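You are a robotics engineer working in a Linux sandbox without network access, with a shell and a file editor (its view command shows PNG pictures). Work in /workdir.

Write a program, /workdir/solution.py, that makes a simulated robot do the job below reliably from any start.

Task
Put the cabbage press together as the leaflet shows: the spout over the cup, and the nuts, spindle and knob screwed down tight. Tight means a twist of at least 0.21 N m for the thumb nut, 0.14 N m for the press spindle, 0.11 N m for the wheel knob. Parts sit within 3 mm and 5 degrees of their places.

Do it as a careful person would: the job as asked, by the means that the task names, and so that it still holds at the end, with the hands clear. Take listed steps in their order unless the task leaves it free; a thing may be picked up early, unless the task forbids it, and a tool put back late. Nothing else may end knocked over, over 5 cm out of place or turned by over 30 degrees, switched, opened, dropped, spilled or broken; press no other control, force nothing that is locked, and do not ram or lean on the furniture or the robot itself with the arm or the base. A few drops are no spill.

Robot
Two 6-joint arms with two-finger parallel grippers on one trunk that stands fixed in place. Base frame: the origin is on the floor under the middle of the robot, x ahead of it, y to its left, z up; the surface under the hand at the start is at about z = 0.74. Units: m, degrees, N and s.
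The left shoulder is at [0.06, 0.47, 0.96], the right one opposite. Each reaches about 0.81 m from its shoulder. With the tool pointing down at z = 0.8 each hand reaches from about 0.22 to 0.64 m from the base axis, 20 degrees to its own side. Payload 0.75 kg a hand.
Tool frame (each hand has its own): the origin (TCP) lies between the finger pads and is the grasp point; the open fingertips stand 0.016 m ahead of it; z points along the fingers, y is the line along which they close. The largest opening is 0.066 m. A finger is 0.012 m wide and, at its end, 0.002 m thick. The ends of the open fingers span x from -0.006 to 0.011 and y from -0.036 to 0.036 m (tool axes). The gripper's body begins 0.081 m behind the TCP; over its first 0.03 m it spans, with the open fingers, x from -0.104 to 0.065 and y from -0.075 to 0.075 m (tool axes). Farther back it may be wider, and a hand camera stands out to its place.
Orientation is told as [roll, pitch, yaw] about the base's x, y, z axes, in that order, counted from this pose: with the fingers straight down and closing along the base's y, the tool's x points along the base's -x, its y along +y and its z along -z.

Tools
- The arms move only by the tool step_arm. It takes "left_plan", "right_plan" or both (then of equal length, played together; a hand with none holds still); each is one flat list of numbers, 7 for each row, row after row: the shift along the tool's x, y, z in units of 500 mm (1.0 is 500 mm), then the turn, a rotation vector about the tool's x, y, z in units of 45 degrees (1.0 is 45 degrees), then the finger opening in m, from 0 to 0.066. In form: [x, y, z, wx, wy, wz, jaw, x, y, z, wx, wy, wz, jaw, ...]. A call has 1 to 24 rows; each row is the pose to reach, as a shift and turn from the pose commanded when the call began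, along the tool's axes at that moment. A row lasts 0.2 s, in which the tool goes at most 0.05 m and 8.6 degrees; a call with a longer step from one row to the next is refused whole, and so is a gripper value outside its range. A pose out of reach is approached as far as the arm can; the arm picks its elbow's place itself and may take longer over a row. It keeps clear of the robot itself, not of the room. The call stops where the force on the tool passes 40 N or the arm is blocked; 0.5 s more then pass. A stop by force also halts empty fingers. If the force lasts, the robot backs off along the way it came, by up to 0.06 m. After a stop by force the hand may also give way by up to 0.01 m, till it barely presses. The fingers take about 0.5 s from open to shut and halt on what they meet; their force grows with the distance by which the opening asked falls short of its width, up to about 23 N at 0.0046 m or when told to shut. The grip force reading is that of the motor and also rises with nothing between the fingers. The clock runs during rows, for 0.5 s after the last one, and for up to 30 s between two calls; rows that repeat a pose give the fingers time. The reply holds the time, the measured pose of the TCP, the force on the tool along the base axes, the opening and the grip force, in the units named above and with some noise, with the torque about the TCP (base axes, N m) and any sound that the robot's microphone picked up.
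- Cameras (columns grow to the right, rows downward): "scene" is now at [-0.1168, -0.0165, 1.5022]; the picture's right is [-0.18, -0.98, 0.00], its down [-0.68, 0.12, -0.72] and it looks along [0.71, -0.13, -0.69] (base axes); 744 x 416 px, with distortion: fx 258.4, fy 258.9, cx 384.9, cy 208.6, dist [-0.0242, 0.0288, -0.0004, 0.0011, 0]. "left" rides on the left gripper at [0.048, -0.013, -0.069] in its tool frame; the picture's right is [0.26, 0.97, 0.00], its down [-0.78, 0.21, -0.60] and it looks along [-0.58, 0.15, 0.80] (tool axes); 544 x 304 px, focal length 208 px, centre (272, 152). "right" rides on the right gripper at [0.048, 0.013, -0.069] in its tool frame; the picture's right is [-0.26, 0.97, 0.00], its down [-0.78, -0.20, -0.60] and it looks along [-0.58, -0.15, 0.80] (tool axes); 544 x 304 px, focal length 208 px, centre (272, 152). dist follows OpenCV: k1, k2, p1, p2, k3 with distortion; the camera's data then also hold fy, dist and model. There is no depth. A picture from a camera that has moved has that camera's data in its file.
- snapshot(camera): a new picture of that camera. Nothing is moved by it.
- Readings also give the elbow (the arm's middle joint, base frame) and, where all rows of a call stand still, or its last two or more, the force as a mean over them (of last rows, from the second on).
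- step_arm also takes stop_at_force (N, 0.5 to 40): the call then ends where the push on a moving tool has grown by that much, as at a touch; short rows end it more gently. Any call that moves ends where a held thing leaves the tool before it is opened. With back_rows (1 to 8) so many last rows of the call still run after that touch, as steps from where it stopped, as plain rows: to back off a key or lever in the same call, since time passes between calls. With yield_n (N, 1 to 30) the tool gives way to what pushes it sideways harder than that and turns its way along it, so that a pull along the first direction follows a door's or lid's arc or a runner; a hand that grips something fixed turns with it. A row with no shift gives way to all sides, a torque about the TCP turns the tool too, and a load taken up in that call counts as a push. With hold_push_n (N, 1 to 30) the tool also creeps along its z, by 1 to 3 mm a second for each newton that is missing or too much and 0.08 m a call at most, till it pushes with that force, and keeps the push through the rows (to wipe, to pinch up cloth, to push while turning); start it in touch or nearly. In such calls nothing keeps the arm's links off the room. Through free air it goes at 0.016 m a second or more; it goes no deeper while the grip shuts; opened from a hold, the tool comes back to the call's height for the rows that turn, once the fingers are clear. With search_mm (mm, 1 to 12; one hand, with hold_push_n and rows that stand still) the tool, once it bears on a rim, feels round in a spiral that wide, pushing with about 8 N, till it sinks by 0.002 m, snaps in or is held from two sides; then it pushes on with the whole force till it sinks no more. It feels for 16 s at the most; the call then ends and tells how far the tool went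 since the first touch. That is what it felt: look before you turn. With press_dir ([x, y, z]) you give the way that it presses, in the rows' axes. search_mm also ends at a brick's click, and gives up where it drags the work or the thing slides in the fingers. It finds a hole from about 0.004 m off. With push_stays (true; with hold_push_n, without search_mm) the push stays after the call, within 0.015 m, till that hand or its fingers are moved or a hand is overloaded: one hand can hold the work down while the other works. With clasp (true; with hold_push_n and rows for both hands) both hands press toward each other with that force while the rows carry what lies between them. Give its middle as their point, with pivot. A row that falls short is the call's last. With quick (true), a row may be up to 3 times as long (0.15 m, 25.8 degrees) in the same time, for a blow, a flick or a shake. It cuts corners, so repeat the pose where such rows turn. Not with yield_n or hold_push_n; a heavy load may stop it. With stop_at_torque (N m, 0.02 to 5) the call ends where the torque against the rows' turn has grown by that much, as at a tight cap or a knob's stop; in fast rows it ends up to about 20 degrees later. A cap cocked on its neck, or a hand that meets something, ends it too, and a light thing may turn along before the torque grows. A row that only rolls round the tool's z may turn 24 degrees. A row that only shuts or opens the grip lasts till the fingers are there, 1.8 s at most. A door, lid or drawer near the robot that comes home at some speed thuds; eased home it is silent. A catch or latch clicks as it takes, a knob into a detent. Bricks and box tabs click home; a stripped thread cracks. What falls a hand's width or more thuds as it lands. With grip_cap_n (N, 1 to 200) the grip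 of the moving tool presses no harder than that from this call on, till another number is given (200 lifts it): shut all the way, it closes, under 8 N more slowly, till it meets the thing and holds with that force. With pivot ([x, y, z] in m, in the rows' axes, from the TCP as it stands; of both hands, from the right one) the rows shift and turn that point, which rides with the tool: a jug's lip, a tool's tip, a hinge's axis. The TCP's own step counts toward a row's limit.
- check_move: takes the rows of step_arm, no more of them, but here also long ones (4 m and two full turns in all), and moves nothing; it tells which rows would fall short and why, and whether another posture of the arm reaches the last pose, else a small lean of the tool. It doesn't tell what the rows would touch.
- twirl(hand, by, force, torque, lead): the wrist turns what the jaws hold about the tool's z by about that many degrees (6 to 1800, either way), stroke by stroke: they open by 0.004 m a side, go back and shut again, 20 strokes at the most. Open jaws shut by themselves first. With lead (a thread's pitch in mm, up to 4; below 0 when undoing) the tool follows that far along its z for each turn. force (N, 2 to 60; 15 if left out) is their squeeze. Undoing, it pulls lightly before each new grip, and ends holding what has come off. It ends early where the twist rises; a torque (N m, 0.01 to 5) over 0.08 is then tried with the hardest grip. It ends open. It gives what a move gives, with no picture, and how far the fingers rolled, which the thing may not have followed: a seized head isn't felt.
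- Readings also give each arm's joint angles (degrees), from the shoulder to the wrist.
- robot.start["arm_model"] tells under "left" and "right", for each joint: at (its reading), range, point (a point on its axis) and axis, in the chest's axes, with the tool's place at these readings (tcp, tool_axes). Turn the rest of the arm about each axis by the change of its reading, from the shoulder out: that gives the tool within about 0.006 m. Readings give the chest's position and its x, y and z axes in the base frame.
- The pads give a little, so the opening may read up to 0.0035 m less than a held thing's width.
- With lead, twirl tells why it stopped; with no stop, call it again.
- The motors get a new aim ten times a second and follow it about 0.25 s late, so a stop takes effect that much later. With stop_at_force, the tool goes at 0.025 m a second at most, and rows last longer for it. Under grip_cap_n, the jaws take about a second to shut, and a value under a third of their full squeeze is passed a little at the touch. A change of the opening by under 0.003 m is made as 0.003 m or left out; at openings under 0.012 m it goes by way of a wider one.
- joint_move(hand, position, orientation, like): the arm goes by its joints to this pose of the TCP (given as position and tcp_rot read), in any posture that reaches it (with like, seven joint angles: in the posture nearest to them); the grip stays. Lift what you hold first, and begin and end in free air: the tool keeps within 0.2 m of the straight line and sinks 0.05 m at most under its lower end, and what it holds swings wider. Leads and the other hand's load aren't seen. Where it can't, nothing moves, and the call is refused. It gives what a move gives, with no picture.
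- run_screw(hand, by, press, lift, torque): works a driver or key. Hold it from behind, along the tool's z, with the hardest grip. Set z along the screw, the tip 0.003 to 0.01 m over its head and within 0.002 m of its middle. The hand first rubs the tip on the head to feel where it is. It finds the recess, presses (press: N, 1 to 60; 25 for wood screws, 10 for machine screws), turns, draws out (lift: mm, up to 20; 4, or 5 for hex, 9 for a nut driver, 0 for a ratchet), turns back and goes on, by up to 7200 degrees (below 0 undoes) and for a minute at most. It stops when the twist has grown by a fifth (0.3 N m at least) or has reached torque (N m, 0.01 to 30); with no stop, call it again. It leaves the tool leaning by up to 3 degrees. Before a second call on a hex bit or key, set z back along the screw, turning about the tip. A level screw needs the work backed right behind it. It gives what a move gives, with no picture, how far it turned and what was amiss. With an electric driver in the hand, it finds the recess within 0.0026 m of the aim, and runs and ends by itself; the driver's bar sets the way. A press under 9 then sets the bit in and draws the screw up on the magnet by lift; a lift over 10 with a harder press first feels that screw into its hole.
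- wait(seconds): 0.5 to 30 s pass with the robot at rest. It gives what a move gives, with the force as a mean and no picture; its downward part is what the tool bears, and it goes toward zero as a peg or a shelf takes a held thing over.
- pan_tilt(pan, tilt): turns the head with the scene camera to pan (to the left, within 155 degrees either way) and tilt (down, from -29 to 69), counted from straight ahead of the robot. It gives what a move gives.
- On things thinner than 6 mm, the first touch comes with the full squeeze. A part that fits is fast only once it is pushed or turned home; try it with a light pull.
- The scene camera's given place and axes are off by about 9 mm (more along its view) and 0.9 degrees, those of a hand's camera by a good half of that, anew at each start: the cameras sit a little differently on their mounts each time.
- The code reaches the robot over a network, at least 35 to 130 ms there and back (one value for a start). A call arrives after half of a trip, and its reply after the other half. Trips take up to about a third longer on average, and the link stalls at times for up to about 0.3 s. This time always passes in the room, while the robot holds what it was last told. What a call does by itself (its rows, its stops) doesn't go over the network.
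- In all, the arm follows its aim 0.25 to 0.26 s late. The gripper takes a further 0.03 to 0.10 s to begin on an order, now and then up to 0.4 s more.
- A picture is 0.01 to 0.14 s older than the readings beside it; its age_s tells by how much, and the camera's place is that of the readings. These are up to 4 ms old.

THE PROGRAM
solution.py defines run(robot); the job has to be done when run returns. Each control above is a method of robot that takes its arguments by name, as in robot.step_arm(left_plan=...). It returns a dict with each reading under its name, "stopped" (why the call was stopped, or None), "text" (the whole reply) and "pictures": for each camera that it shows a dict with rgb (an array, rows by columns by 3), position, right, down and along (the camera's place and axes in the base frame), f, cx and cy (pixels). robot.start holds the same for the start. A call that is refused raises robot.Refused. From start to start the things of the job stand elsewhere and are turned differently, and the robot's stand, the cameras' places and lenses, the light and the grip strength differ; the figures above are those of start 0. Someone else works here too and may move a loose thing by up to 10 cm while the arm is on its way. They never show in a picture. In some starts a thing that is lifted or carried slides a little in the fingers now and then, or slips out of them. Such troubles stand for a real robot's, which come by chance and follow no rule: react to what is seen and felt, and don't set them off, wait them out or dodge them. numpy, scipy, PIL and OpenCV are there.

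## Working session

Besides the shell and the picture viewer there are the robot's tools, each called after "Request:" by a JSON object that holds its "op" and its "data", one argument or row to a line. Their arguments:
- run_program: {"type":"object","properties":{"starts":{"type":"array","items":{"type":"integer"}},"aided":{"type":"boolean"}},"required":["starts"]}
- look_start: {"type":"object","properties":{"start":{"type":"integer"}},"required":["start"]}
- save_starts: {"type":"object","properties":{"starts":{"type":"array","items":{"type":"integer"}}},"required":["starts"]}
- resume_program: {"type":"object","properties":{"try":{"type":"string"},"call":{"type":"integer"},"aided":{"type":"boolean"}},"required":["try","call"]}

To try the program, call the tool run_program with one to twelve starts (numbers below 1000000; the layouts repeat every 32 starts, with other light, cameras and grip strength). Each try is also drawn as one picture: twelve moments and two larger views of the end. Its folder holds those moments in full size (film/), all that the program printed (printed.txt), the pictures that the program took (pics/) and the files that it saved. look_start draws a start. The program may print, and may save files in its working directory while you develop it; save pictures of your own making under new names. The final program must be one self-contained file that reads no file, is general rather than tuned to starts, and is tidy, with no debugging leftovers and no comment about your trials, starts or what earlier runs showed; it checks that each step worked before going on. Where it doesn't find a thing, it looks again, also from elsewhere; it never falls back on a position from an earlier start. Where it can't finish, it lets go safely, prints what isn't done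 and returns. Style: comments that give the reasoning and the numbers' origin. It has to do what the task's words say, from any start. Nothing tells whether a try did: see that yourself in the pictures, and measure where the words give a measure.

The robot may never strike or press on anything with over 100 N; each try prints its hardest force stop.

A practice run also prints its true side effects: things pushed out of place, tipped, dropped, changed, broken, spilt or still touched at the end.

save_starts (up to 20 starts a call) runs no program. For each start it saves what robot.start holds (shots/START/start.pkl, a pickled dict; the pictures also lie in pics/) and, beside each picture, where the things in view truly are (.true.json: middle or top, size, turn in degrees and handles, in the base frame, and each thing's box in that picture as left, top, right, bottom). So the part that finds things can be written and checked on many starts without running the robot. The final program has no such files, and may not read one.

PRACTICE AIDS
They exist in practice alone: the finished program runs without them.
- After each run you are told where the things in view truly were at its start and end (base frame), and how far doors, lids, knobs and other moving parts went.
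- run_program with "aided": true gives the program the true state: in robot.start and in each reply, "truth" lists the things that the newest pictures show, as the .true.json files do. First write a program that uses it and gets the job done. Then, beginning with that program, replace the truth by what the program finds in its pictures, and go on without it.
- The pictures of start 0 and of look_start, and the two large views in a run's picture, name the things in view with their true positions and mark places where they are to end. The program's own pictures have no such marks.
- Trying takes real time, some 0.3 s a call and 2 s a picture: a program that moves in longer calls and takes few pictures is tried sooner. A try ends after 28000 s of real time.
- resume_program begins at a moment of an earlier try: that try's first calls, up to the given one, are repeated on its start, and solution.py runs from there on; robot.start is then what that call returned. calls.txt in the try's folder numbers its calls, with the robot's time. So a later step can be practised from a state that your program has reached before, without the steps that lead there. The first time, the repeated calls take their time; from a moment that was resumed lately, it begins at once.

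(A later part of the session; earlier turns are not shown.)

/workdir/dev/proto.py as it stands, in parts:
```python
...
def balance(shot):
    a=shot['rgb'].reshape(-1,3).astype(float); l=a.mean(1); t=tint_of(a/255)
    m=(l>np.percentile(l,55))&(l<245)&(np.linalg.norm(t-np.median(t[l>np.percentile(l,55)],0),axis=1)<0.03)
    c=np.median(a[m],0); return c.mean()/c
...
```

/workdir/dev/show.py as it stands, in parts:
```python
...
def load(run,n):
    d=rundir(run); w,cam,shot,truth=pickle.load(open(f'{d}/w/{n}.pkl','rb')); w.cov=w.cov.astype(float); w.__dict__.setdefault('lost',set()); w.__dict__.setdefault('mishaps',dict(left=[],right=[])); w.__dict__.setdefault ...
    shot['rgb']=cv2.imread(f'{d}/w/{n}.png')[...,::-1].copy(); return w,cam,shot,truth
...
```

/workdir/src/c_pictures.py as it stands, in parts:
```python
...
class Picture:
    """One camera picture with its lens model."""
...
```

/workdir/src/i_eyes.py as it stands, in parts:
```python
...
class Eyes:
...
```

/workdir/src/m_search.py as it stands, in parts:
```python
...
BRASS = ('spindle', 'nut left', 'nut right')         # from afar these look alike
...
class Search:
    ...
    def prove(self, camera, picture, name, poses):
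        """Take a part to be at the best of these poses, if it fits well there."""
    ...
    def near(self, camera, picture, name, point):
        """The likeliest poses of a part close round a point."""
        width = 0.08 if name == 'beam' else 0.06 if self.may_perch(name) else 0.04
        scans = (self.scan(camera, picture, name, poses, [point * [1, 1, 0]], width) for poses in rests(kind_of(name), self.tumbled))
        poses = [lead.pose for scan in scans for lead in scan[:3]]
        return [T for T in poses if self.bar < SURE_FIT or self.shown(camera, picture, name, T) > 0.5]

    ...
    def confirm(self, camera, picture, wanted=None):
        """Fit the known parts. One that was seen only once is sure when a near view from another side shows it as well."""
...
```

```bash
cd /workdir; L=runs/065_start247/log.txt; grep -n "picture\|prove spindle\|prove nut\|SURE\|REFUTED" $L | sed -n 1,140p | awk '/picture/{p=$0;next}{if(p)print p; p=""; print}' | cut -c1-170 | sed -n 1,60p; cat dev/show.py | head -30; grep -n "def fit\|def weigh\|def look\b\|def look(" -A14 src/i_eyes.py | head -70
```

```text
91:      #46 picture right
95:        prove spindle: q=0.51 d=0.51 c=0.26 n=32 ev=5 [0.317 0.051 0.753] -38 lean 74 x 0.47 askew 
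96:        prove spindle: q=0.41 d=0.41 c=0.66 n=51 ev=2 [0.331 0.039 0.752] -80 lean 91 x 0.37 askew 
97:        prove spindle: q=0.63 d=0.63 c=0.26 n=35 ev=10 [0.316 0.046 0.752] -17 lean 66 x 0.54 askew 
99:        prove nut left: q=0.52 d=0.52 c=0.24 n=46 ev=8 [ 0.582 -0.079  0.745] 0 lean 0 x 0.31  
100:        prove nut right: q=0.50 d=0.50 c=0.24 n=46 ev=7 [ 0.582 -0.079  0.745] 0 lean 0 x 0.28  
101:        prove nut left: q=0.50 d=0.50 c=0.24 n=46 ev=7 [ 0.583 -0.079  0.745] 0 lean 0 x 0.27  
102:        prove nut right: q=0.50 d=0.50 c=0.24 n=46 ev=7 [ 0.582 -0.079  0.745] 0 lean 0 x 0.28  
120:      #50 picture left
128:   SURE basket 0.52 86
133:      #52 picture right
146:        prove nut left: q=0.90 d=0.90 c=0.55 n=45 ev=25 [ 0.309 -0.204  0.746] 0 lean 0 x 0.88  
147:        prove nut right: q=0.46 d=0.46 c=0.24 n=50 ev=5 [ 0.584 -0.08   0.745] 0 lean 0 x 0.29  
148:        prove nut right: q=0.46 d=0.46 c=0.24 n=50 ev=5 [ 0.584 -0.08   0.745] 0 lean 0 x 0.29  
169:      #56 picture right
184:        prove nut right: q=0.43 d=0.43 c=0.19 n=48 ev=4 [ 0.584 -0.079  0.745] 0 lean 0 x 0.29  
185:        prove nut right: q=0.41 d=0.41 c=0.19 n=48 ev=3 [ 0.585 -0.079  0.745] 0 lean 0 x 0.26  
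189:      #58 picture right
205:        prove nut right: q=0.50 d=0.50 c=0.25 n=47 ev=7 [ 0.585 -0.078  0.745] 0 lean 0 x 0.38  
206:        prove nut right: q=0.49 d=0.49 c=0.25 n=47 ev=7 [ 0.585 -0.078  0.746] 0 lean 0 x 0.39  
210:      #60 picture right
214:   SURE plunger 0.79 120
216:   SURE spindle 0.51 64
226:   SURE beam 0.76 89
231:      #63 picture right
234:   SURE board 0.86 153
239:   SURE sleeve left 1.08 79
241:   SURE sleeve right 1.06 83
252:      #66 picture left
263:   SURE wheel 0.75 84
265:   SURE cup 0.86 60
272:      #68 picture left
285:   SURE pan 0.85 274
290:      #70 picture right
297:   SURE nut left 0.83 53
309:      #72 picture left
321:   SURE knob 0.83 31
332:      #74 picture right
346:        prove nut right: q=0.47 d=0.47 c=0.19 n=41 ev=5 [ 0.578 -0.085  0.755] 133 lean 90 x 0.42  
347:        prove nut right: q=0.41 d=0.41 c=0.40 n=49 ev=3 [ 0.578 -0.087  0.755] -48 lean 90 x 0.37  
348:        prove nut right: q=0.42 d=0.42 c=0.51 n=45 ev=3 [ 0.576 -0.084  0.755] -123 lean 90 x 0.34  
349:        prove nut right: q=0.47 d=0.47 c=0.07 n=33 ev=4 [ 0.587 -0.082  0.745] 0 lean 0 x 0.42  
350:        prove nut right: q=0.48 d=0.48 c=0.37 n=42 ev=5 [ 0.596 -0.075  0.75 ] -180 lean 180 x 0.45  
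351:        prove nut right: q=0.50 d=0.50 c=0.18 n=43 ev=7 [ 0.577 -0.086  0.755] 101 lean 90 x 0.46  
352:        prove nut right: q=0.48 d=0.48 c=0.11 n=33 ev=4 [ 0.587 -0.082  0.746] 0 lean 0 x 0.46  
358:      #77 picture right
366:   SURE nut right 0.54 58
452:      #93 picture left
466:   SURE cup 0.84 106
874:      #234 picture left
888:        prove spindle: q=0.42 d=0.42 c=0.50 n=67 ev=-17 [0.335 0.041 0.753] 139 lean 74 x 0.4 askew 
889:        prove spindle: q=0.41 d=0.41 c=0.48 n=67 ev=-18 [0.336 0.041 0.753] 139 lean 75 x 0.39 askew 
890:        prove spindle: q=0.41 d=0.41 c=0.49 n=67 ev=-18 [0.335 0.042 0.753] 137 lean 73 x 0.38 askew 
894:      #236 picture left
909:        prove spindle: q=0.41 d=0.41 c=0.56 n=73 ev=-13 [0.332 0.04  0.754] 118 lean 77 x 0.39 askew 
910:        prove spindle: q=0.40 d=0.40 c=0.56 n=72 ev=-12 [0.336 0.044 0.754] 157 lean 79 x 0.36 askew 
911:        prove spindle: q=0.43 d=0.43 c=0.52 n=74 ev=-12 [0.33  0.039 0.753] 99 lean 77 x 0.41 askew 
912:        prove spindle: q=0.40 d=0.40 c=0.53 n=74 ev=-14 [0.332 0.039 0.754] 121 lean 79 x 0.37 askew 
913:        prove spindle: q=0.41 d=0.41 c=0.52 n=75 ev=-11 [0.336 0.044 0.753] 159 lean 80 x 0.4 askew 
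914:        prove spindle: q=0.41 d=0.41 c=0.51 n=75 ev=-11 [0.336 0.044 0.753] 159 lean 80 x 0.4 askew 
"""show.py RUN N [N...] : draws the model (as the filter had it before the picture, or after fits with -f) over pictures"""
import sys,glob; sys.path[:0]=['/workdir/dev','/workdir/src']
from rec import *
from i_eyes import *
from mont import mont,up
def rundir(r): return sorted(glob.glob(f'/workdir/runs/{r}*'))[0]
def load(run,n):
    d=rundir(run); w,cam,shot,truth=pickle.load(open(f'{d}/w/{n}.pkl','rb')); w.cov=w.cov.astype(float); w.__dict__.setdefault('lost',set()); w.__dict__.setdefault('mishaps',dict(left=[],right=[])); w.__dict__.setdefault('rivals',{n:[] for n in w.poses})
    shot['rgb']=cv2.imread(f'{d}/w/{n}.png')[...,::-1].copy(); return w,cam,shot,truth
def overlay(w,cam,shot,s=2,names=None,im=None):
    pic=Picture(shot); im=up(shot['rgb'],s) if im is None else im
    for n in names if names is not None else w.parts()+list(HANDS):
        e=Edges(pic,w.at(cam+' camera'),w.solids(n),w.scenery(cam+' camera',n),4)
        for u in e.at: cv2.circle(im,tuple(((u+0.5)*s-0.5).round().astype(int)),1,(255,0,255) if n not in HANDS else (0,255,255),-1)
    return im
if __name__=='__main__':
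    a=[x for x in sys.argv[1:] if not x.startswith('-')]; ims=[]; s=1.5 if len(a)>3 else 2
    for n in a[1:]:
        w,cam,shot,_=load(a[0],n)
        im=up(shot['rgb'],s) if '-r' in sys.argv or cam+' camera' not in w.poses else overlay(w,cam,shot,s)
        cv2.putText(im,f'{n} {cam}',(4,16),0,.55,(255,255,0),2); ims.append(im)
    mont(ims,min(2,len(ims)))
30:    def weigh(self, camera, picture, name):
31-        """Fit a part's rivals, too, and go over to the pose that the pictures so far favour."""
32-        world, T = self.world, self.world.at(name)
33-        if not world.rivals[name]:
34-            return
35-        ways, fits = [(np.eye(4), 0.0)] + world.rivals[name], []
36-        for way in (T @ S for S, _ in ways):
37-            swing = passed_on(pose(middle_of(name, way)), way)
38-            slack = doubt(np.array([2.5, 2.5, 1]), np.array([5, 5, 5] if name == 'spindle' else [1, 1, 8]))
39-            fits.append(Fit(world, camera + ' camera', picture, name, Guess(swing @ slack @ swing.T, step_between(T, way))).run())
40-        if all(fit.count for fit in fits):
41-            scores = np.array([lead + fit.evidence() for (_, lead), fit in zip(ways, fits)])
42-            best = scores.argmax()
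43-            note('        WAYS', name, [(round(lean_of(f.result()) / DEG), round(float(f.quality), 2), round(float(s - scores[best]))) for f, s in zip(fits, scores)], 'SWITCH' * int(best > 0))  #dev
44-            world.rivals[name] = [(ways[k][0], scores[k] - scores[best]) for k in np.argsort(-scores)[1:] if scores[k] > scores[best] - 30]
--
65:    def fit(self, camera, picture, name):
66-        """Fit one thing to a picture, and take the fit in if it is good. Its count is 0 if the thing is out of sight."""
67-        if camera in HANDS and name not in HANDS:
68-            self.weigh(camera, picture, name)
69-        fit, stuff = self.best_fit(camera, picture, name), self.world.solids(name)[0][0].stuff
70-        if fit.fails() and stuff in TINT and picture.glare.any():
71-            note_fit(fit, False); note('        PAINTED')  #dev
72-            fit = max(fit, self.best_fit(camera, picture.painted(stuff), name), key=lambda other: other.quality)
73-        note_fit(fit, fit.holds())  #dev
74-        if fit.holds():
75-            fit.absorb()
76-        return fit
77-
78:    def look(self, camera, *names):
79-        """Take a picture and fit the named things; returns those that were found."""
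80-        picture = self.picture(camera)
81-        return [name for name in names if self.fit(camera, picture, name).holds()]
82-
83-    def look_at_press(self, camera, *names):
84-        """The same for the press as far as it stands, and the named things."""
85-        built = [name for name in self.world.parts() if self.world.parents[name] == 'base' and name not in names]
86-        return self.look(camera, 'base', *built[::-1], *names)
87-
88-    def sees(self, hand, T, point):
89-        """Whether nothing but the thing at the point itself lies on the line of sight from that tool pose."""
90-        eye = (T @ self.world.poses[hand + ' camera'])[:3, 3]
91-        balls = np.c_[np.linspace(eye, point + 0.045 * unit(eye - point), 25), np.zeros(25)]
92-        other = arm_cloud(OTHER[hand], self.world.posture(OTHER[hand]), self.world.opening[OTHER[hand]])
```

```bash
cd /workdir/dev; export OMP_NUM_THREADS=1 OPENBLAS_NUM_THREADS=1; cat > /tmp/t247.py <<'EOF'
import sys,time; sys.path[:0]=['/workdir/dev','/workdir/src']
from show import *
from m_search import *
from types import SimpleNamespace as NS
def searcher(w):
    arms=NS(world=w); s=Search(arms,Eyes(arms)); return s
for run,n,pts in (('065_start247',46,[(0.317,0.047),(0.583,-0.079)]),('065_start247',74,[(0.583,-0.079)])):
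    w,cam,shot,truth=load(run,n); pic=Picture(shot); s=searcher(w)
    print(run,n,w.lost)
    for p in pts:
        for name in BRASS:
            if name in w.lost:
                t=time.time(); r=s.prove(cam,pic,name,s.near(cam,pic,name,np.array([*p,0.75]))); print('==',p,name,r,round(time.time()-t,1))
for run,n in (('065_start247',60),('065_start247',77),('065_start240',59)):
    try: w,cam,shot,truth=load(run,n)
    except Exception as e: print(e); continue
    pic=Picture(shot); s=searcher(w); print(run,n,w.lost)
    s.unsure={k:[np.array([1.,0,0])] for k in BRASS if k in w.poses and k not in w.lost}; print('before',list(s.unsure))
    S['quiet']=False
    s.confirm(cam,pic); print('after',list(s.unsure))
EOF
python3 /tmp/t247.py 2>&1 | grep -v "fit \|WAYS" | cut -c1-170
```

```text
065_start247 46 {'nut right', 'pan', 'nut left', 'beam', 'board', 'sleeve right', 'plunger', 'cup', 'sleeve left', 'spindle', 'basket', 'knob', 'wheel'}
        prove spindle: q=0.52 d=0.52 c=0.14 n=40 ev=5 [0.32  0.054 0.754] -39 lean 81 x 0.5 askew 
        prove spindle: q=0.51 d=0.51 c=0.25 n=52 ev=1 [0.329 0.057 0.754] -97 lean 79 x 0.47 askew 
        prove spindle: q=0.43 d=0.43 c=0.21 n=55 ev=2 [0.333 0.043 0.753] 137 lean 87 x 0.38 askew 
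        prove nut left: q=0.88 d=0.88 c=0.23 n=34 ev=18 [0.323 0.051 0.746] 0 lean 0 x 0.86  
        RIVAL spindle 0.52 5 (0.88, 18)
== (0.317, 0.047) spindle False 0.4
        prove nut left: q=0.87 d=0.87 c=0.23 n=33 ev=17 [0.322 0.051 0.746] 0 lean 0 x 0.85  
        prove spindle: q=0.62 d=0.62 c=0.07 n=30 ev=9 [0.319 0.053 0.752] -37 lean 64 x 0.53 askew 
        prove spindle: q=0.61 d=0.61 c=0.21 n=43 ev=8 [0.325 0.056 0.752] -79 lean 70 x 0.53 askew 
        RIVAL nut left 0.87 17 (0.61, 8)
== (0.317, 0.047) nut left True 0.4
== (0.317, 0.047) nut right False 0.0
        prove spindle: q=0.87 d=0.87 c=0.08 n=70 ev=39 [ 0.583 -0.089  0.753] 82 lean 81 x 0.78 askew 
        prove spindle: q=0.73 d=0.73 c=0.11 n=69 ev=24 [ 0.583 -0.069  0.752] 148 lean 91 x 0.57 askew 
        prove spindle: q=0.49 d=0.49 c=0.11 n=68 ev=4 [ 0.588 -0.073  0.753] -126 lean 87 x 0.46 askew 
== (0.583, -0.079) spindle False 0.4
        prove nut right: q=0.53 d=0.53 c=0.07 n=46 ev=8 [ 0.583 -0.078  0.745] 0 lean 0 x 0.33  
== (0.583, -0.079) nut right False 0.1
065_start247 74 {'nut right'}
== (0.583, -0.079) nut right False 0.1
065_start247 60 {'nut right'}
before ['spindle', 'nut left']
        prove nut left: q=0.91 d=0.91 c=0.20 n=43 ev=24 [0.326 0.045 0.746] 0 lean 0 x 0.89  
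        RIVAL spindle 0.51 9 (0.91, 24)
after ['spindle', 'nut left']
065_start247 77 set()
before ['spindle', 'nut left', 'nut right']
        prove spindle: q=0.80 d=0.80 c=0.07 n=102 ev=64 [ 0.586 -0.09   0.753] 79 lean 80 x 0.71 askew 
        prove spindle: q=0.50 d=0.50 c=0.12 n=105 ev=22 [ 0.585 -0.089  0.751] 25 lean 87 x 0.37 askew 
        prove spindle: q=0.65 d=0.65 c=0.09 n=85 ev=35 [ 0.587 -0.073  0.751] -100 lean 74 x 0.45 askew 
        RIVAL nut right 0.58 13 None
   SURE nut right 0.58 58
after ['spindle', 'nut left']
065_start240 59 {'pan', 'nut right'}
before ['spindle', 'nut left']
        prove nut left: q=0.89 d=0.89 c=0.89 n=39 ev=21 [ 0.507 -0.165  0.746] 0 lean 0 x 0.86  
        RIVAL spindle 0.51 7 (0.89, 21)
after ['spindle', 'nut left']
```

```bash
cd /workdir/dev; export OMP_NUM_THREADS=1 OPENBLAS_NUM_THREADS=1; python3 show.py 065_start247 46 77 -r; cat ../src/c_pictures.py; cat ../src/f_sight.py
```

```text
from a_geometry import *

# ----------------------------------------------------------------------------
# Pictures: finding the edges that a part's model foretells.
# ----------------------------------------------------------------------------

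# Tint of each stuff as (red - green, yellow - blue) over brightness, with the table as grey.
TINT = dict(green=(-0.12, 0.05), red=(0.30, 0.15), brass=(0.09, 0.30), wood=(0.08, 0.14))
# Which of two grey stuffs is the brighter, where that does not depend on reflections.
SHADE = dict(black=-1, finger=-1, hole=-1, table=0, green=0, red=0, brass=0, wood=0)


def tint_of(rgb):
    r, g, b = np.moveaxis(rgb, -1, 0)
    return np.stack([r - g, (r + g) / 2 - b], -1) / (r + g + b + 0.1)[..., None]


class Picture:
    """One camera picture with its lens model."""

    def __init__(self, shot, balance=(1, 1, 1)):
        self.rgb = (shot['rgb'] * np.asarray(balance) / 255).astype(np.float32)
        self.focal = np.array([shot['f'], shot.get('fy', shot['f'])])
        self.centre = np.array([shot['cx'], shot['cy']]) - 0.5      # pixel centres are whole numbers
        self.dist = np.array(shot.get('dist', np.zeros(5)), float)
        self.extent = np.array(self.rgb.shape[1::-1])
        u, _, v = np.linalg.svd(np.array([shot['right'], shot['down'], shot['along']]).T)
        self.told = pose(shot['position'], u @ v)
        self.glare, self.maps = shot['rgb'][..., :2].min(2) > 248, {}

    def painted(self, stuff):
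        """The same picture, with the spots that a lamp's glare has bleached in that stuff's colour."""
        other, colour = copy(self), 0.6 + 1.9 * np.array(TINT[stuff]) @ [(1 / 2, -1 / 2, 0), (1 / 3, 1 / 3, -2 / 3)]
        other.rgb, other.maps = np.where(self.glare[..., None], colour, self.rgb).astype(np.float32), {}
        return other

    def pixels(self, points):
        """Where points, given in the camera's axes, show."""
        xy = np.clip(points[..., :2] / np.maximum(points[..., 2:], 1e-3), -3, 3)
        if self.dist.any():
            k1, k2, p1, p2, k3 = self.dist
            x, y = xy[..., :1], xy[..., 1:]
            rr = x * x + y * y
            xy = xy * (1 + rr * (k1 + rr * (k2 + rr * k3))) + np.concatenate(
                [2 * p1 * x * y + p2 * (rr + 2 * x * x), p1 * (rr + 2 * y * y) + 2 * p2 * x * y], -1)
        return xy * self.focal + self.centre

    def rays(self, pixels):
        """Unit rays through pixels, in the camera's axes."""
        xy = (pixels - self.centre) / self.focal
        for _ in range(6 if self.dist.any() else 0):
            xy = xy + 0.8 * (pixels - self.pixels(np.c_[xy, np.ones(len(xy))])) / self.focal
        return unit(np.c_[xy, np.ones(len(xy))])

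    def inside(self, pixels, border=3):
        return np.all((pixels > border) & (pixels < self.extent - 1 - border), -1)

    def sample(self, pixels, image=None):
        image = self.rgb if image is None else image
        return np.stack([map_coordinates(image[..., k], [pixels[..., 1], pixels[..., 0]], order=1, mode='nearest')
                         for k in range(image.shape[2])], -1)

    def slopes(self, blur):
        """Gradients along x and y of the two tints and of log brightness, at one scale."""
        if blur not in self.maps:
            soft = cv2.GaussianBlur(self.rgb, (0, 0), 0.7)
            layers = cv2.GaussianBlur(np.dstack([tint_of(soft), np.log(soft.mean(2) + 0.06)]), (0, 0), blur)
            gain = 2.5 * np.hypot(blur, 1.0)                       # a step of 1 then peaks at about 1
            self.maps[blur] = np.concatenate([np.gradient(layers, axis=a) for a in (1, 0)], -1) * gain
        return self.maps[blur]

    def likeness(self, stuff):
        """For each pixel, from 0 to 1: how well its colour suits a stuff, against the table round it."""
        if 'table' not in self.maps:
            small = cv2.resize(np.clip(self.rgb * 255, 0, 255).astype(np.uint8), None, fx=0.25, fy=0.25, interpolation=cv2.INTER_AREA)
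            around = cv2.resize(cv2.medianBlur(small, 25), tuple(self.extent)).astype(np.float32) / 255
            own = tint_of(around)
            tint = tint_of(cv2.GaussianBlur(self.rgb, (0, 0), 0.6)) - own * (np.linalg.norm(own, axis=2, keepdims=True) < 0.035)
            light, strength = self.rgb.mean(2) / (around.mean(2) + 0.02), np.linalg.norm(tint, axis=2)
            grey, dark = np.exp(-(strength / 0.05) ** 2), np.clip((0.65 - light) / 0.25, 0, 1)
            self.maps.update(table=grey * (1 - dark), white=grey * (1 - dark), paper=grey * (1 - dark), black=grey ** 0.3 * dark,
                             steel=0.3 + 0.7 * grey, hole=0.5 + 0.5 * dark, finger=0.5 + 0.5 * dark)
            for name, hue in TINT.items():
                aside = np.arccos(np.clip(tint @ unit(np.array(hue)) / (strength + 1e-6), -1, 1))
                self.maps[name] = np.tanh(strength / (0.3 * size(hue))) * np.exp(-(aside / (35 * DEG)) ** 2)
        return self.maps[stuff]


def first_hits(solids, eye, rays):
    """For each ray the distance to the nearest of the (solid, pose) pairs, its index and face."""
    depth, which, face = np.full(len(rays), np.inf), np.full(len(rays), -1), np.zeros(len(rays), int)
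    for k, (solid, T) in enumerate(solids):
        d, f = solid.cast(carry(inverse(T), eye), rays @ T[:3, :3])
        nearer = d < depth
        depth[nearer], which[nearer], face[nearer] = d[nearer], k, f[nearer]
    return depth, which, face


class Edges:
    """The visible edge points of some solids, and what should lie on their two sides."""

    def __init__(self, picture, camera, own, others=(), spacing=5.0):
        self.picture, eye, to_camera = picture, camera[:3, 3], inverse(camera)
        points, tangents, lines, owners = [np.zeros((0, 3))], [np.zeros((0, 3))], [], []
        for k, (solid, T) in enumerate(own):
            step = spacing * max(size(T[:3, 3] - eye), 0.06) / picture.focal[0]
            for p, t in solid.outline(carry(inverse(T), eye), step):
                lines += [len(points)] * len(p)
                owners += [k] * len(p)
                points.append(carry(T, p))
                tangents.append(t @ T[:3, :3].T)
        points, tangents = np.vstack(points), np.vstack(tangents)
        local = carry(to_camera, points)
        at = picture.pixels(local)
        along = picture.pixels(carry(to_camera, points + 1e-4 * tangents)) - at
        # Lines seen nearly end-on are thinned out, so that the points lie evenly in the picture.
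        gone = np.cumsum(np.minimum(np.linalg.norm(np.diff(at, axis=0, prepend=at[:1]), axis=1), spacing)) // (0.8 * spacing)
        keep = (local[:, 2] > 0.015) & picture.inside(at) & (np.diff(gone, prepend=-1) > 0)
        points, at, normal = points[keep], at[keep], unit(along[keep])[:, ::-1] * [1, -1]
        lines, owners = np.array(lines, int)[keep], np.array(owners, int)[keep]

        # An edge shows if nothing hides it and the rays just beside it meet different faces.
        solids, reach = [*own, *others], np.linalg.norm(points - eye, axis=1)
        rays = picture.rays(np.vstack([at, at - normal, at + normal, at - 3 * normal, at + 3 * normal]))
        depth, which, face = (a.reshape(5, -1) for a in first_hits(solids, eye, rays @ camera[:3, :3].T))
        flank = np.array([k < len(own) and isinstance(s, Round) for k, (s, _) in enumerate(solids)] + [False])
        grazing = (which[1] != which[2]) & flank[which[0]] & (which[0] == owners) & (face[0] == 1)
        seen = depth[0] > reach - np.where(grazing, 4 * MM, 1.5 * MM)
        seen &= (which[1] != which[2]) | (face[1] != face[2])
        seen &= (which[1] == owners) | (which[2] == owners)
        seen &= np.all((which < len(own)) | (depth > reach - 3 * MM), 0)
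        stuffs = np.array([s.stuff for s, _ in solids] + ['table'], object)[which[1:3]]
        bored = np.array([0 < getattr(s, 'bore', 0) < 7 * MM for s, _ in solids] + [False])
        stuffs[bored[which[1:3]] & (face[1:3] == 2)] = 'hole'
        self.points, self.at, self.normal = points[seen], at[seen], normal[seen]
        self.lines, self.owners = lines[seen], owners[seen]
        self.stuffs = stuffs[:, seen]
        sides = list(zip(*self.stuffs))
        self.tint = np.array([np.subtract(TINT.get(b, (0, 0)), TINT.get(a, (0, 0))) * ('hole' not in (a, b))
                              for a, b in sides]).reshape(-1, 2)
        self.shade = np.array([SHADE[b] - SHADE[a] if a in SHADE and b in SHADE else 0 for a, b in sides])
        self.tinted = np.linalg.norm(self.tint, axis=1) > 0.05
        # Bare steel mirrors what is round it, so its upright faces often show no edge.
        mirror = (stuffs == 'steel') & (face[1:3] > 0)
        self.clear = np.where(mirror.any(0), 0.5, 1.0)[seen]

    def __len__(self):
        return len(self.points)

    def agreement(self, tint, shade):
        """From 0 to 1: how well steps in tint and log brightness suit each edge. Last axis: the edges."""
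        by_tint = np.tanh(np.maximum((tint * unit(self.tint)).sum(-1), 0) / 0.06)
        by_shade = np.tanh(np.where(self.shade == 0, np.abs(shade), np.maximum(shade * self.shade, 0)) / 0.25)
        return np.where(self.tinted, by_tint, np.maximum(by_shade, 0.7 * np.tanh(
            np.linalg.norm(tint, axis=-1) / 0.1) * (self.shade == 0)))

    def support(self, pixels, blur):
        """Mean agreement of the edges for many trial places at once (trials x edges x 2)."""
        u = np.clip(np.rint(pixels).astype(int), 0, self.picture.extent - 1)
        g = self.picture.slopes(blur)[u[..., 1], u[..., 0]]
        across = g[..., :3] * self.normal[:, :1] + g[..., 3:] * self.normal[:, 1:]
        along = g[..., :3] * self.normal[:, 1:] - g[..., 3:] * self.normal[:, :1]
        across = np.sign(across) * np.maximum(np.abs(across) - np.abs(along), 0)
        weight = np.where(self.tinted, 1.0, 0.6)
        return self.agreement(across[..., :2], across[..., 2]) @ weight / weight.sum()

    def colours(self, pixels):
        """How well the colours beside the edges suit the stuffs, each stuff counting alike, for many trial places."""
        beside = np.clip(np.rint(pixels[..., None, :, :] + np.multiply.outer((-1.5, 1.5), self.normal)).astype(int), 0, self.picture.extent - 1)
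        spots = {stuff: beside[..., self.stuffs == stuff, :] for stuff in set(self.stuffs.flat) if (self.stuffs == stuff).mean() > 0.08}
        return np.prod([self.picture.likeness(stuff)[u[..., 1], u[..., 0]].mean(-1) for stuff, u in spots.items()], 0)

    def measure(self, spread):
        """For each edge point, where the picture's edge lies along the normal (px) and how surely."""
        n = int(np.ceil(2.5 * spread + 2.5)) * 2
        offsets = np.arange(-n, n + 1) / 2
        line = self.at + offsets[:, None, None] * self.normal
        aside = self.normal[:, ::-1] * [1, -1]
        colour = sum(self.picture.sample(line + k * aside) for k in (-1, 0, 1)) / 3
        steep = np.linalg.norm(colour[4:-2] - colour[2:-4], axis=-1)
        before, after = colour[:-6], colour[6:]
        sure = self.agreement(tint_of(after) - tint_of(before),
                              np.log((after.mean(-1) + 0.06) / (before.mean(-1) + 0.06)))
        sure = (sure * np.tanh(steep / 0.04))[1:-1] * (steep[1:-1] >= steep[:-2]) * (steep[1:-1] > steep[2:])
        bend = np.minimum(steep[:-2] - 2 * steep[1:-1] + steep[2:], -1e-6)
        place = offsets[4:-4, None] + np.clip((steep[:-2] - steep[2:]) / bend / 4, -0.5, 0.5)
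        best = (sure * np.exp(-0.5 * (place / spread) ** 2)).argmax(0), np.arange(len(self))
        return place[best], sure[best]

    def motion(self, camera, origin):
        """How the pixels move (edges x 2 x 6) as the solids are nudged about origin."""
        to_camera = inverse(camera)
        flow = np.stack([self.picture.pixels(carry(to_camera, self.points + 1e-5 * e)) - self.at
                         for e in np.eye(3)], -1) / 1e-5
        return np.concatenate([flow, np.cross((self.points - origin)[:, None], flow)], -1)


def sweep(edges, motion, covariance, random):
    """The likeliest nudge of the solids, by ever narrower clouds of trials drawn from covariance."""
    values, vectors = np.linalg.eigh(covariance)
    root = vectors * np.sqrt(np.maximum(values, 0))
    flow = motion @ root
    mean, cloud = np.zeros(6), np.eye(6) * 1.3
    for count in (2500, 800, 600, 400, 400):
        width = np.sqrt(((flow @ cloud) ** 2).sum((1, 2)).mean())
        blur = 4 if width > 14 else 2 if width > 4 else 1
        trials = mean + np.r_[np.zeros((1, 6)), random.normal(size=(count, 6))] @ cloud.T
        score = edges.support(edges.at + np.einsum('eij,tj->tei', flow, trials), blur)
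        elite = trials[np.argsort(0.004 * (trials ** 2).sum(1) - score)[:max(count // 80, 10)]]
        mean = elite[0]
        cloud = np.linalg.cholesky(0.5 * np.cov(elite.T) + 0.08 * cloud @ cloud.T)
    return root @ mean
from e_world import *

# ----------------------------------------------------------------------------
# Fitting a known part to a picture.
# ----------------------------------------------------------------------------

GOOD_FIT = 0.36                          # a fit counts from this share of matched edges on


class Fit:
    """A part's shape fitted to one picture, starting from where the filter expects it and a guess."""

    def __init__(self, world, eye, picture, name, guess=Guess()):
        self.world, self.eye, self.picture, self.name, self.guess = world, eye, picture, name, guess
        self.camera, self.expected = world.at(eye), nudged(world.at(name), guess.step)
        self.prior = world.spread(name, eye) + MODEL_ERROR + guess.cov
        self.shape, self.others = world.solids(name, np.eye(4)), world.scenery(eye, name)
        self.step, self.quality, self.count = np.zeros(6), 0.0, 0

    def edges(self, spacing):
        T = nudged(self.expected, self.step)
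        edges = Edges(self.picture, self.camera, [(solid, T @ P) for solid, P in self.shape], self.others, spacing)
        return edges, edges.motion(self.camera, T[:3, 3])

    def run(self):
        prior, self.step = self.prior, np.zeros(6)
        for _ in range(3):
            edges, motion = self.edges(6)
            if len(edges) < 10:
                return self
            across = np.einsum('ei,eij->ej', edges.normal, motion)
            blur = np.sqrt(np.mean(np.einsum('ei,ij,ej->e', across, prior, across)))
            if blur < 1.6:
                break
            self.step += sweep(edges, motion, prior, self.world.random)
            prior = prior * min(0.1, (3 / blur) ** 2)
        return self.refine(self.step)

    def refine(self, step):
        """Draw the edges from that step onto the nearest ones of the picture."""
        self.step = step
        for spreads in ((2.5, 2.0), (1.5, 1.2, 1.0)):
            edges, motion = self.edges(3)
            if len(edges) < 15:
                return self
            across, built = np.einsum('ei,eij->ej', edges.normal, motion), self.step.copy()
            base = edges.at
            for spread in spreads:
                edges.at = base + motion @ (self.step - built)
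                off, sure = edges.measure(spread)
                weight = sure / (1 + (off / (0.6 * spread)) ** 2) ** 2
                self.weight = across.T @ (across * weight[:, None]) / 0.8 ** 2
                self.pull = across.T @ (weight * off) / 0.8 ** 2 + self.weight @ self.step
                self.step = self.prior @ np.linalg.solve(np.eye(6) + self.weight @ self.prior, self.pull)
        self.shown, self.matched = edges, sure * np.exp(-off ** 2 / 2)
        self.quality, self.count = float(self.matched.sum() / edges.clear.sum()), len(edges)
        if self.name == 'beam' and (edges.owners > 0).sum() > 12:          # its long edges match wherever it lies along them
            self.quality = min(self.quality, 0.25 + self.detail())
        self.surprise = float(self.step @ np.linalg.solve(self.prior, self.step))  #dev
        return self

    def result(self):
        return nudged(self.expected, self.step)

    def holds(self):
        return self.quality > GOOD_FIT

    def fails(self):
        """Whether the part should show, and does not."""
        return self.count > 0 and not self.holds()

    def detail(self):
        """The quality for the shape's details alone."""
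        mine = self.shown.owners >= DETAIL.get(kind_of(self.name), 0)
        return self.matched[mine].sum() / max(self.shown.clear[mine].sum(), 8)

    def crosswise(self):
        """The quality in the direction in which it is worst; a long part's flanks match any straight band, but not its ends."""
        facing = (self.shown.normal @ about(2, np.arange(0, 180, 15) * DEG)[:, :2, 0].T) ** 4
        return np.min(self.matched @ facing / np.maximum(self.shown.clear @ facing, 5))

    def worth(self):
        """How well the fit tells the part from what only looks like it."""
        return min(self.quality, 0.2 + self.detail(), 0.25 + self.crosswise()) if self.count else 0

    def evidence(self):
        """The matched edges, less those that would have matched by chance."""
        if not self.count:
            return 0
        return self.matched.sum() - 0.35 * self.shown.clear.sum() + (self.glitter() if self.name == 'spindle' else 0)

    def glitter(self):
        """The same for the area of thin steel shanks, which are full of edges where the table is plain."""
        own, at = [(solid, self.result() @ P) for solid, P in self.shape], self.shown.at
        pixels = np.stack(np.meshgrid(*[np.arange(a, b, 1.5) for a, b in zip(at.min(0), at.max(0) + 0.1)]), -1).reshape(-1, 2)
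        which = first_hits(own + self.others, self.camera[:3, 3], self.picture.rays(pixels) @ self.camera[:3, :3].T)[1]
        x, y = np.rint(pixels[np.isin(which, [k for k, (solid, _) in enumerate(own) if solid.stuff == 'steel'])]).astype(int).T
        return (np.tanh(np.linalg.norm(self.picture.slopes(1)[y, x][:, 2::3], axis=1) / 0.15) - 0.6).sum() / 4

    def colours(self):
        return self.shown.colours(self.shown.at)

    def absorb(self):
        if self.guess.cov.any():
            self.world.loosen(self.name, *self.guess)
        damp = np.linalg.inv(np.eye(6) + self.weight @ MODEL_ERROR)
        self.world.absorb(self.world.relative(self.name, self.eye), damp @ self.weight, damp @ self.pull)
```

View /workdir/v/a.png

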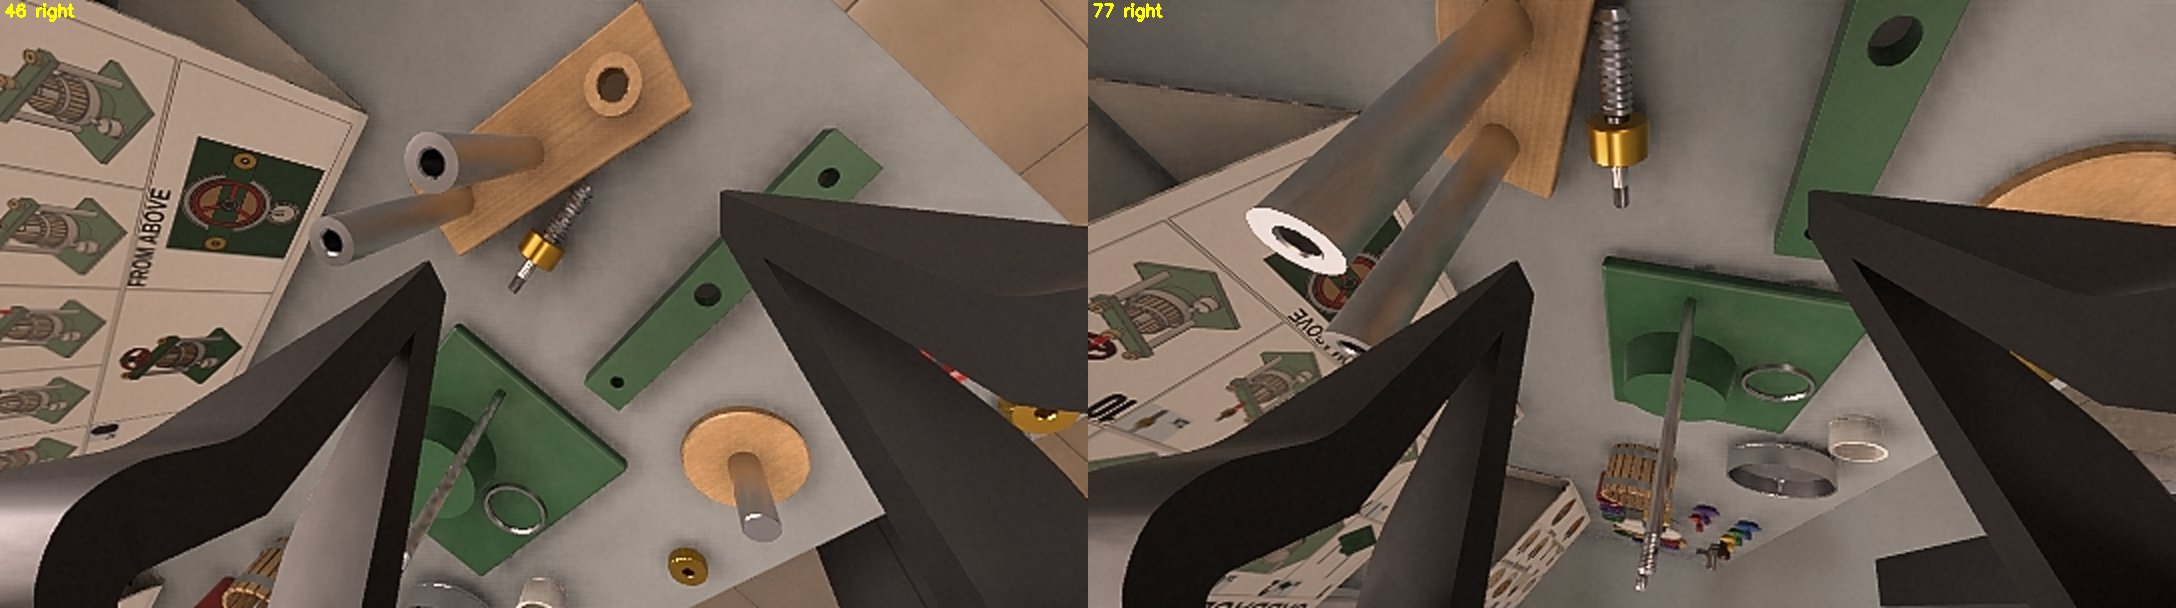

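```bash
cd /workdir/dev; export OMP_NUM_THREADS=1 OPENBLAS_NUM_THREADS=1; sed -n 1,29p ../src/i_eyes.py; cat > /tmp/t247.py <<'EOF'
import sys,time,glob; sys.path[:0]=['/workdir/dev','/workdir/src']
from show import *
from n_job import *
from types import SimpleNamespace as NS
def searcher(run,w):
    job,_=pickle.load(open(sorted(glob.glob(f'/workdir/runs/{run}/ck*.pkl'),key=os.path.getmtime)[2],'rb'))
    e=job.eyes; e.world=w; arms=NS(world=w); e.arms=arms; return Search(arms,e)
for run,n,pts in (('065_start247',46,[(0.317,0.047),(0.583,-0.079)]),):
    w,cam,shot,truth=load(run,n); s=searcher(run,w); print({k:v for k,v in s.eyes.__dict__.items() if k not in('world','arms')})
EOF
python3 /tmp/t247.py 2>&1 | cut -c1-600
```

```text
from h_arms import *

# ----------------------------------------------------------------------------
# Looking.
# ----------------------------------------------------------------------------


def white_balance(rgb):
    """Gains that make the table grey; it is the commonest bright colour."""
    colours = rgb[::2, ::2].reshape(-1, 3) / 255
    light = colours.mean(1)
    bright = colours[(light > np.percentile(light, 55)) & (light < 0.96)]
    off = np.linalg.norm(tint_of(bright) - np.median(tint_of(bright), 0), axis=1)
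    table = np.median(bright[off <= np.median(off)], 0)
    return table.mean() / table


class Eyes:
    def __init__(self, arms):
        self.arms, self.world, self.balance = arms, arms.world, {}

    def picture(self, camera):
        reply = self.arms.robot.snapshot(camera=camera)
        shot = reply['pictures'][camera]
        note_picture(self.world, camera, reply)  #dev
        if camera not in self.balance:
            self.balance[camera] = white_balance(shot['rgb'])
        return Picture(shot, self.balance[camera])

{'balance': {'scene': array([0.965, 0.984, 1.056]), 'left': array([0.96 , 0.991, 1.053]), 'right': array([0.926, 1.005, 1.081])}}
```

```bash
cd /workdir/dev; export OMP_NUM_THREADS=1 OPENBLAS_NUM_THREADS=1; cat > /tmp/t247.py <<'EOF'
import sys,time,glob; sys.path[:0]=['/workdir/dev','/workdir/src']
from show import *
from n_job import *
from types import SimpleNamespace as NS
def searcher(run,w):
    job,_=pickle.load(open(sorted(glob.glob(f'/workdir/runs/{run}/ck*.pkl'),key=os.path.getmtime)[2],'rb'))
    e=job.eyes; e.world=w; arms=NS(world=w); e.arms=arms; return Search(arms,e)
for run,n,pts in (('065_start247',46,[(0.317,0.047),(0.583,-0.079)]),):
    w,cam,shot,truth=load(run,n); s=searcher(run,w); pic=Picture(shot,s.eyes.balance[cam])
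    for p in pts:
        for name in BRASS:
            if name in w.lost:
                t=time.time(); r=s.prove(cam,pic,name,s.near(cam,pic,name,np.array([*p,0.75]))); print('==',p,name,r,round(time.time()-t,1))
for run,n in (('065_start247',60),('065_start247',77),('065_start240',59)):
    w,cam,shot,truth=load(run,n)
    s=searcher(run,w); pic=Picture(shot,s.eyes.balance[cam]); print(run,n,w.lost)
    s.unsure={k:[np.array([1.,0,0])] for k in BRASS if k in w.poses and k not in w.lost}; print('before',list(s.unsure))
    s.confirm(cam,pic); print('after',list(s.unsure))
EOF
python3 /tmp/t247.py 2>&1 | grep -v "fit \|WAYS" | cut -c1-170
```

```text
        prove spindle: q=0.57 d=0.57 c=0.55 n=38 ev=8 [0.319 0.054 0.754] -38 lean 81 x 0.4 askew 
        prove spindle: q=0.44 d=0.44 c=0.70 n=56 ev=2 [0.334 0.045 0.752] 164 lean 87 x 0.37 askew 
        prove spindle: q=0.42 d=0.42 c=0.60 n=51 ev=2 [0.334 0.043 0.753] 91 lean 90 x 0.37 askew 
        prove nut left: q=0.88 d=0.88 c=0.83 n=33 ev=17 [0.323 0.051 0.746] 0 lean 0 x 0.86  
        RIVAL spindle 0.57 8 (0.88, 17)
== (0.317, 0.047) spindle False 0.3
        prove nut left: q=0.87 d=0.87 c=0.86 n=33 ev=17 [0.322 0.052 0.746] 0 lean 0 x 0.85  
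        prove spindle: q=0.52 d=0.52 c=0.17 n=32 ev=7 [0.315 0.05  0.753] -20 lean 71 x 0.48 askew 
        prove spindle: q=0.57 d=0.57 c=0.22 n=30 ev=7 [0.319 0.053 0.752] -36 lean 66 x 0.5 askew 
        prove spindle: q=0.63 d=0.63 c=0.72 n=43 ev=9 [0.325 0.056 0.752] -78 lean 70 x 0.55 askew 
        RIVAL nut left 0.87 17 (0.63, 9)
== (0.317, 0.047) nut left True 0.3
== (0.317, 0.047) nut right False 0.0
        prove spindle: q=0.90 d=0.90 c=0.46 n=70 ev=39 [ 0.582 -0.089  0.753] 82 lean 81 x 0.81 askew 
        prove spindle: q=0.80 d=0.80 c=0.51 n=67 ev=24 [ 0.585 -0.069  0.753] 96 lean 101 x 0.76 askew 
        prove spindle: q=0.44 d=0.44 c=0.52 n=65 ev=2 [ 0.589 -0.073  0.753] 109 lean 90 x 0.42 askew 
        prove spindle: q=0.42 d=0.42 c=0.30 n=53 ev=7 [ 0.584 -0.091  0.778] 0 lean 0 x 0.36  
        prove nut left: q=0.53 d=0.53 c=0.24 n=46 ev=8 [ 0.583 -0.078  0.745] 0 lean 0 x 0.32  
        RIVAL spindle 0.9 39 (0.53, 8)
== (0.583, -0.079) spindle True 0.5
== (0.583, -0.079) nut right False 0.0
065_start247 60 {'nut right'}
before ['spindle', 'nut left']
        prove nut left: q=0.91 d=0.91 c=0.75 n=44 ev=25 [0.326 0.045 0.746] 0 lean 0 x 0.9  
        RIVAL spindle 0.51 9 (0.91, 25)
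after ['spindle', 'nut left']
065_start247 77 set()
before ['spindle', 'nut left', 'nut right']
        prove spindle: q=0.82 d=0.82 c=0.38 n=102 ev=65 [ 0.587 -0.089  0.752] 74 lean 82 x 0.72 askew 
        prove spindle: q=0.73 d=0.73 c=0.40 n=103 ev=57 [ 0.587 -0.09   0.753] 67 lean 80 x 0.68 askew 
        prove spindle: q=0.70 d=0.65 c=0.44 n=85 ev=39 [ 0.587 -0.072  0.75 ] -100 lean 74 x 0.4 askew 
        RIVAL nut right 0.54 11 (0.82, 65)
after ['spindle', 'nut left', 'nut right']
065_start240 59 {'pan', 'nut right'}
before ['spindle', 'nut left']
        prove nut left: q=0.89 d=0.89 c=0.87 n=39 ev=21 [ 0.507 -0.165  0.746] 0 lean 0 x 0.86  
        RIVAL spindle 0.51 7 (0.89, 21)
after ['spindle', 'nut left']
```

```bash
cd /workdir/runs/065_start247; ls | grep -v "^ck" ; ls pics | wc -l; ls pics | head -8; ls pics | tail -3; ls w | wc -l; head -c 1500 calls.txt; cat pics/$(ls pics | grep json | sed -n 10p) | head -c 600; du -sh /workdir/runs; df -h /workdir | tail -1
```

```text
calls.txt
film
film.png
lag.pkl
layout.pkl
log.txt
pics
printed.txt
solution.py
w
786
000_left.json
000_left.png
000_right.json
000_right.png
000_scene.json
000_scene.png
011_scene.json
011_scene.png
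990_right.png
996_right.json
996_right.png
780
1 1.1 s step_arm
2 2.1 s step_arm
3 3.3 s pan_tilt
4 4.1 s joint_move
5 6.6 s step_arm
6 7.4 s step_arm
7 8.2 s joint_move
8 10.7 s step_arm
9 11.5 s step_arm
10 11.7 s snapshot
11 24.6 s step_arm
12 25.6 s step_arm
13 25.8 s snapshot
14 26.8 s step_arm
15 27.0 s snapshot
16 28.2 s step_arm
17 28.4 s snapshot
18 36.0 s snapshot
19 38.8 s step_arm
20 39.0 s snapshot
21 44.1 s step_arm
22 44.2 s snapshot
23 46.3 s step_arm
24 46.4 s snapshot
25 48.0 s step_arm
26 48.2 s snapshot
27 51.7 s step_arm
28 52.7 s step_arm
29 52.8 s snapshot
30 53.9 s step_arm
31 54.0 s snapshot
32 55.3 s step_arm
33 55.4 s snapshot
34 61.9 s snapshot
35 64.0 s step_arm
36 64.2 s snapshot
37 70.3 s step_arm
38 72.5 s step_arm
39 72.7 s snapshot
40 75.7 s step_arm
41 75.8 s snapshot
42 82.0 s step_arm
43 84.2 s step_arm
44 84.3 s snapshot
45 119.5 s step_arm
46 119.7 s snapshot
47 127.2 s step_arm
48 127.3 s snapshot
49 131.4 s step_arm
50 131.5 s snapshot
51 134.7 s step_arm
52 134.8 s snapshot
53 140.9 s step_arm
54 141.1 s snapshot
55 143.4 s step_arm
56 143.6 s snapshot
57 150.0 s step_arm
58 150.1 s snapshot
59 153.6 s step_arm
60 153.7 s snapshot
61 160.4 s step_arm
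62 161.4 s step_arm
63 161.5 s snapshot
64 167.8 s step_arm
65 169.6 s step_arm
66 169.7 s snapshot
67 176.8 s step_arm
68 176.9 s snapshot
69 180.1 s step_arm
70 180.2 s snapshot
71 184.1 s step_arm
72 184.2 s snapshot
73 189.9 s step_arm
74 190.1 s snapshot
75 198.9 s step_arm
76 200.1 s step_arm
77 200.2 s snapshot
78 227.5 s step_{"position": [0.3604, 0.0836, 0.973], "right": [0.1034, 0.9671, 0.2323], "down": [0.4866, -0.2529, 0.8362], "along": [0.8675, 0.0266, -0.4967], "f": 207.5, "cx": 272.0, "cy": 152.0, "age_s": 0.023}8.3G	/workdir/runs
/dev/vda        252G   11G   72G  13% /
```

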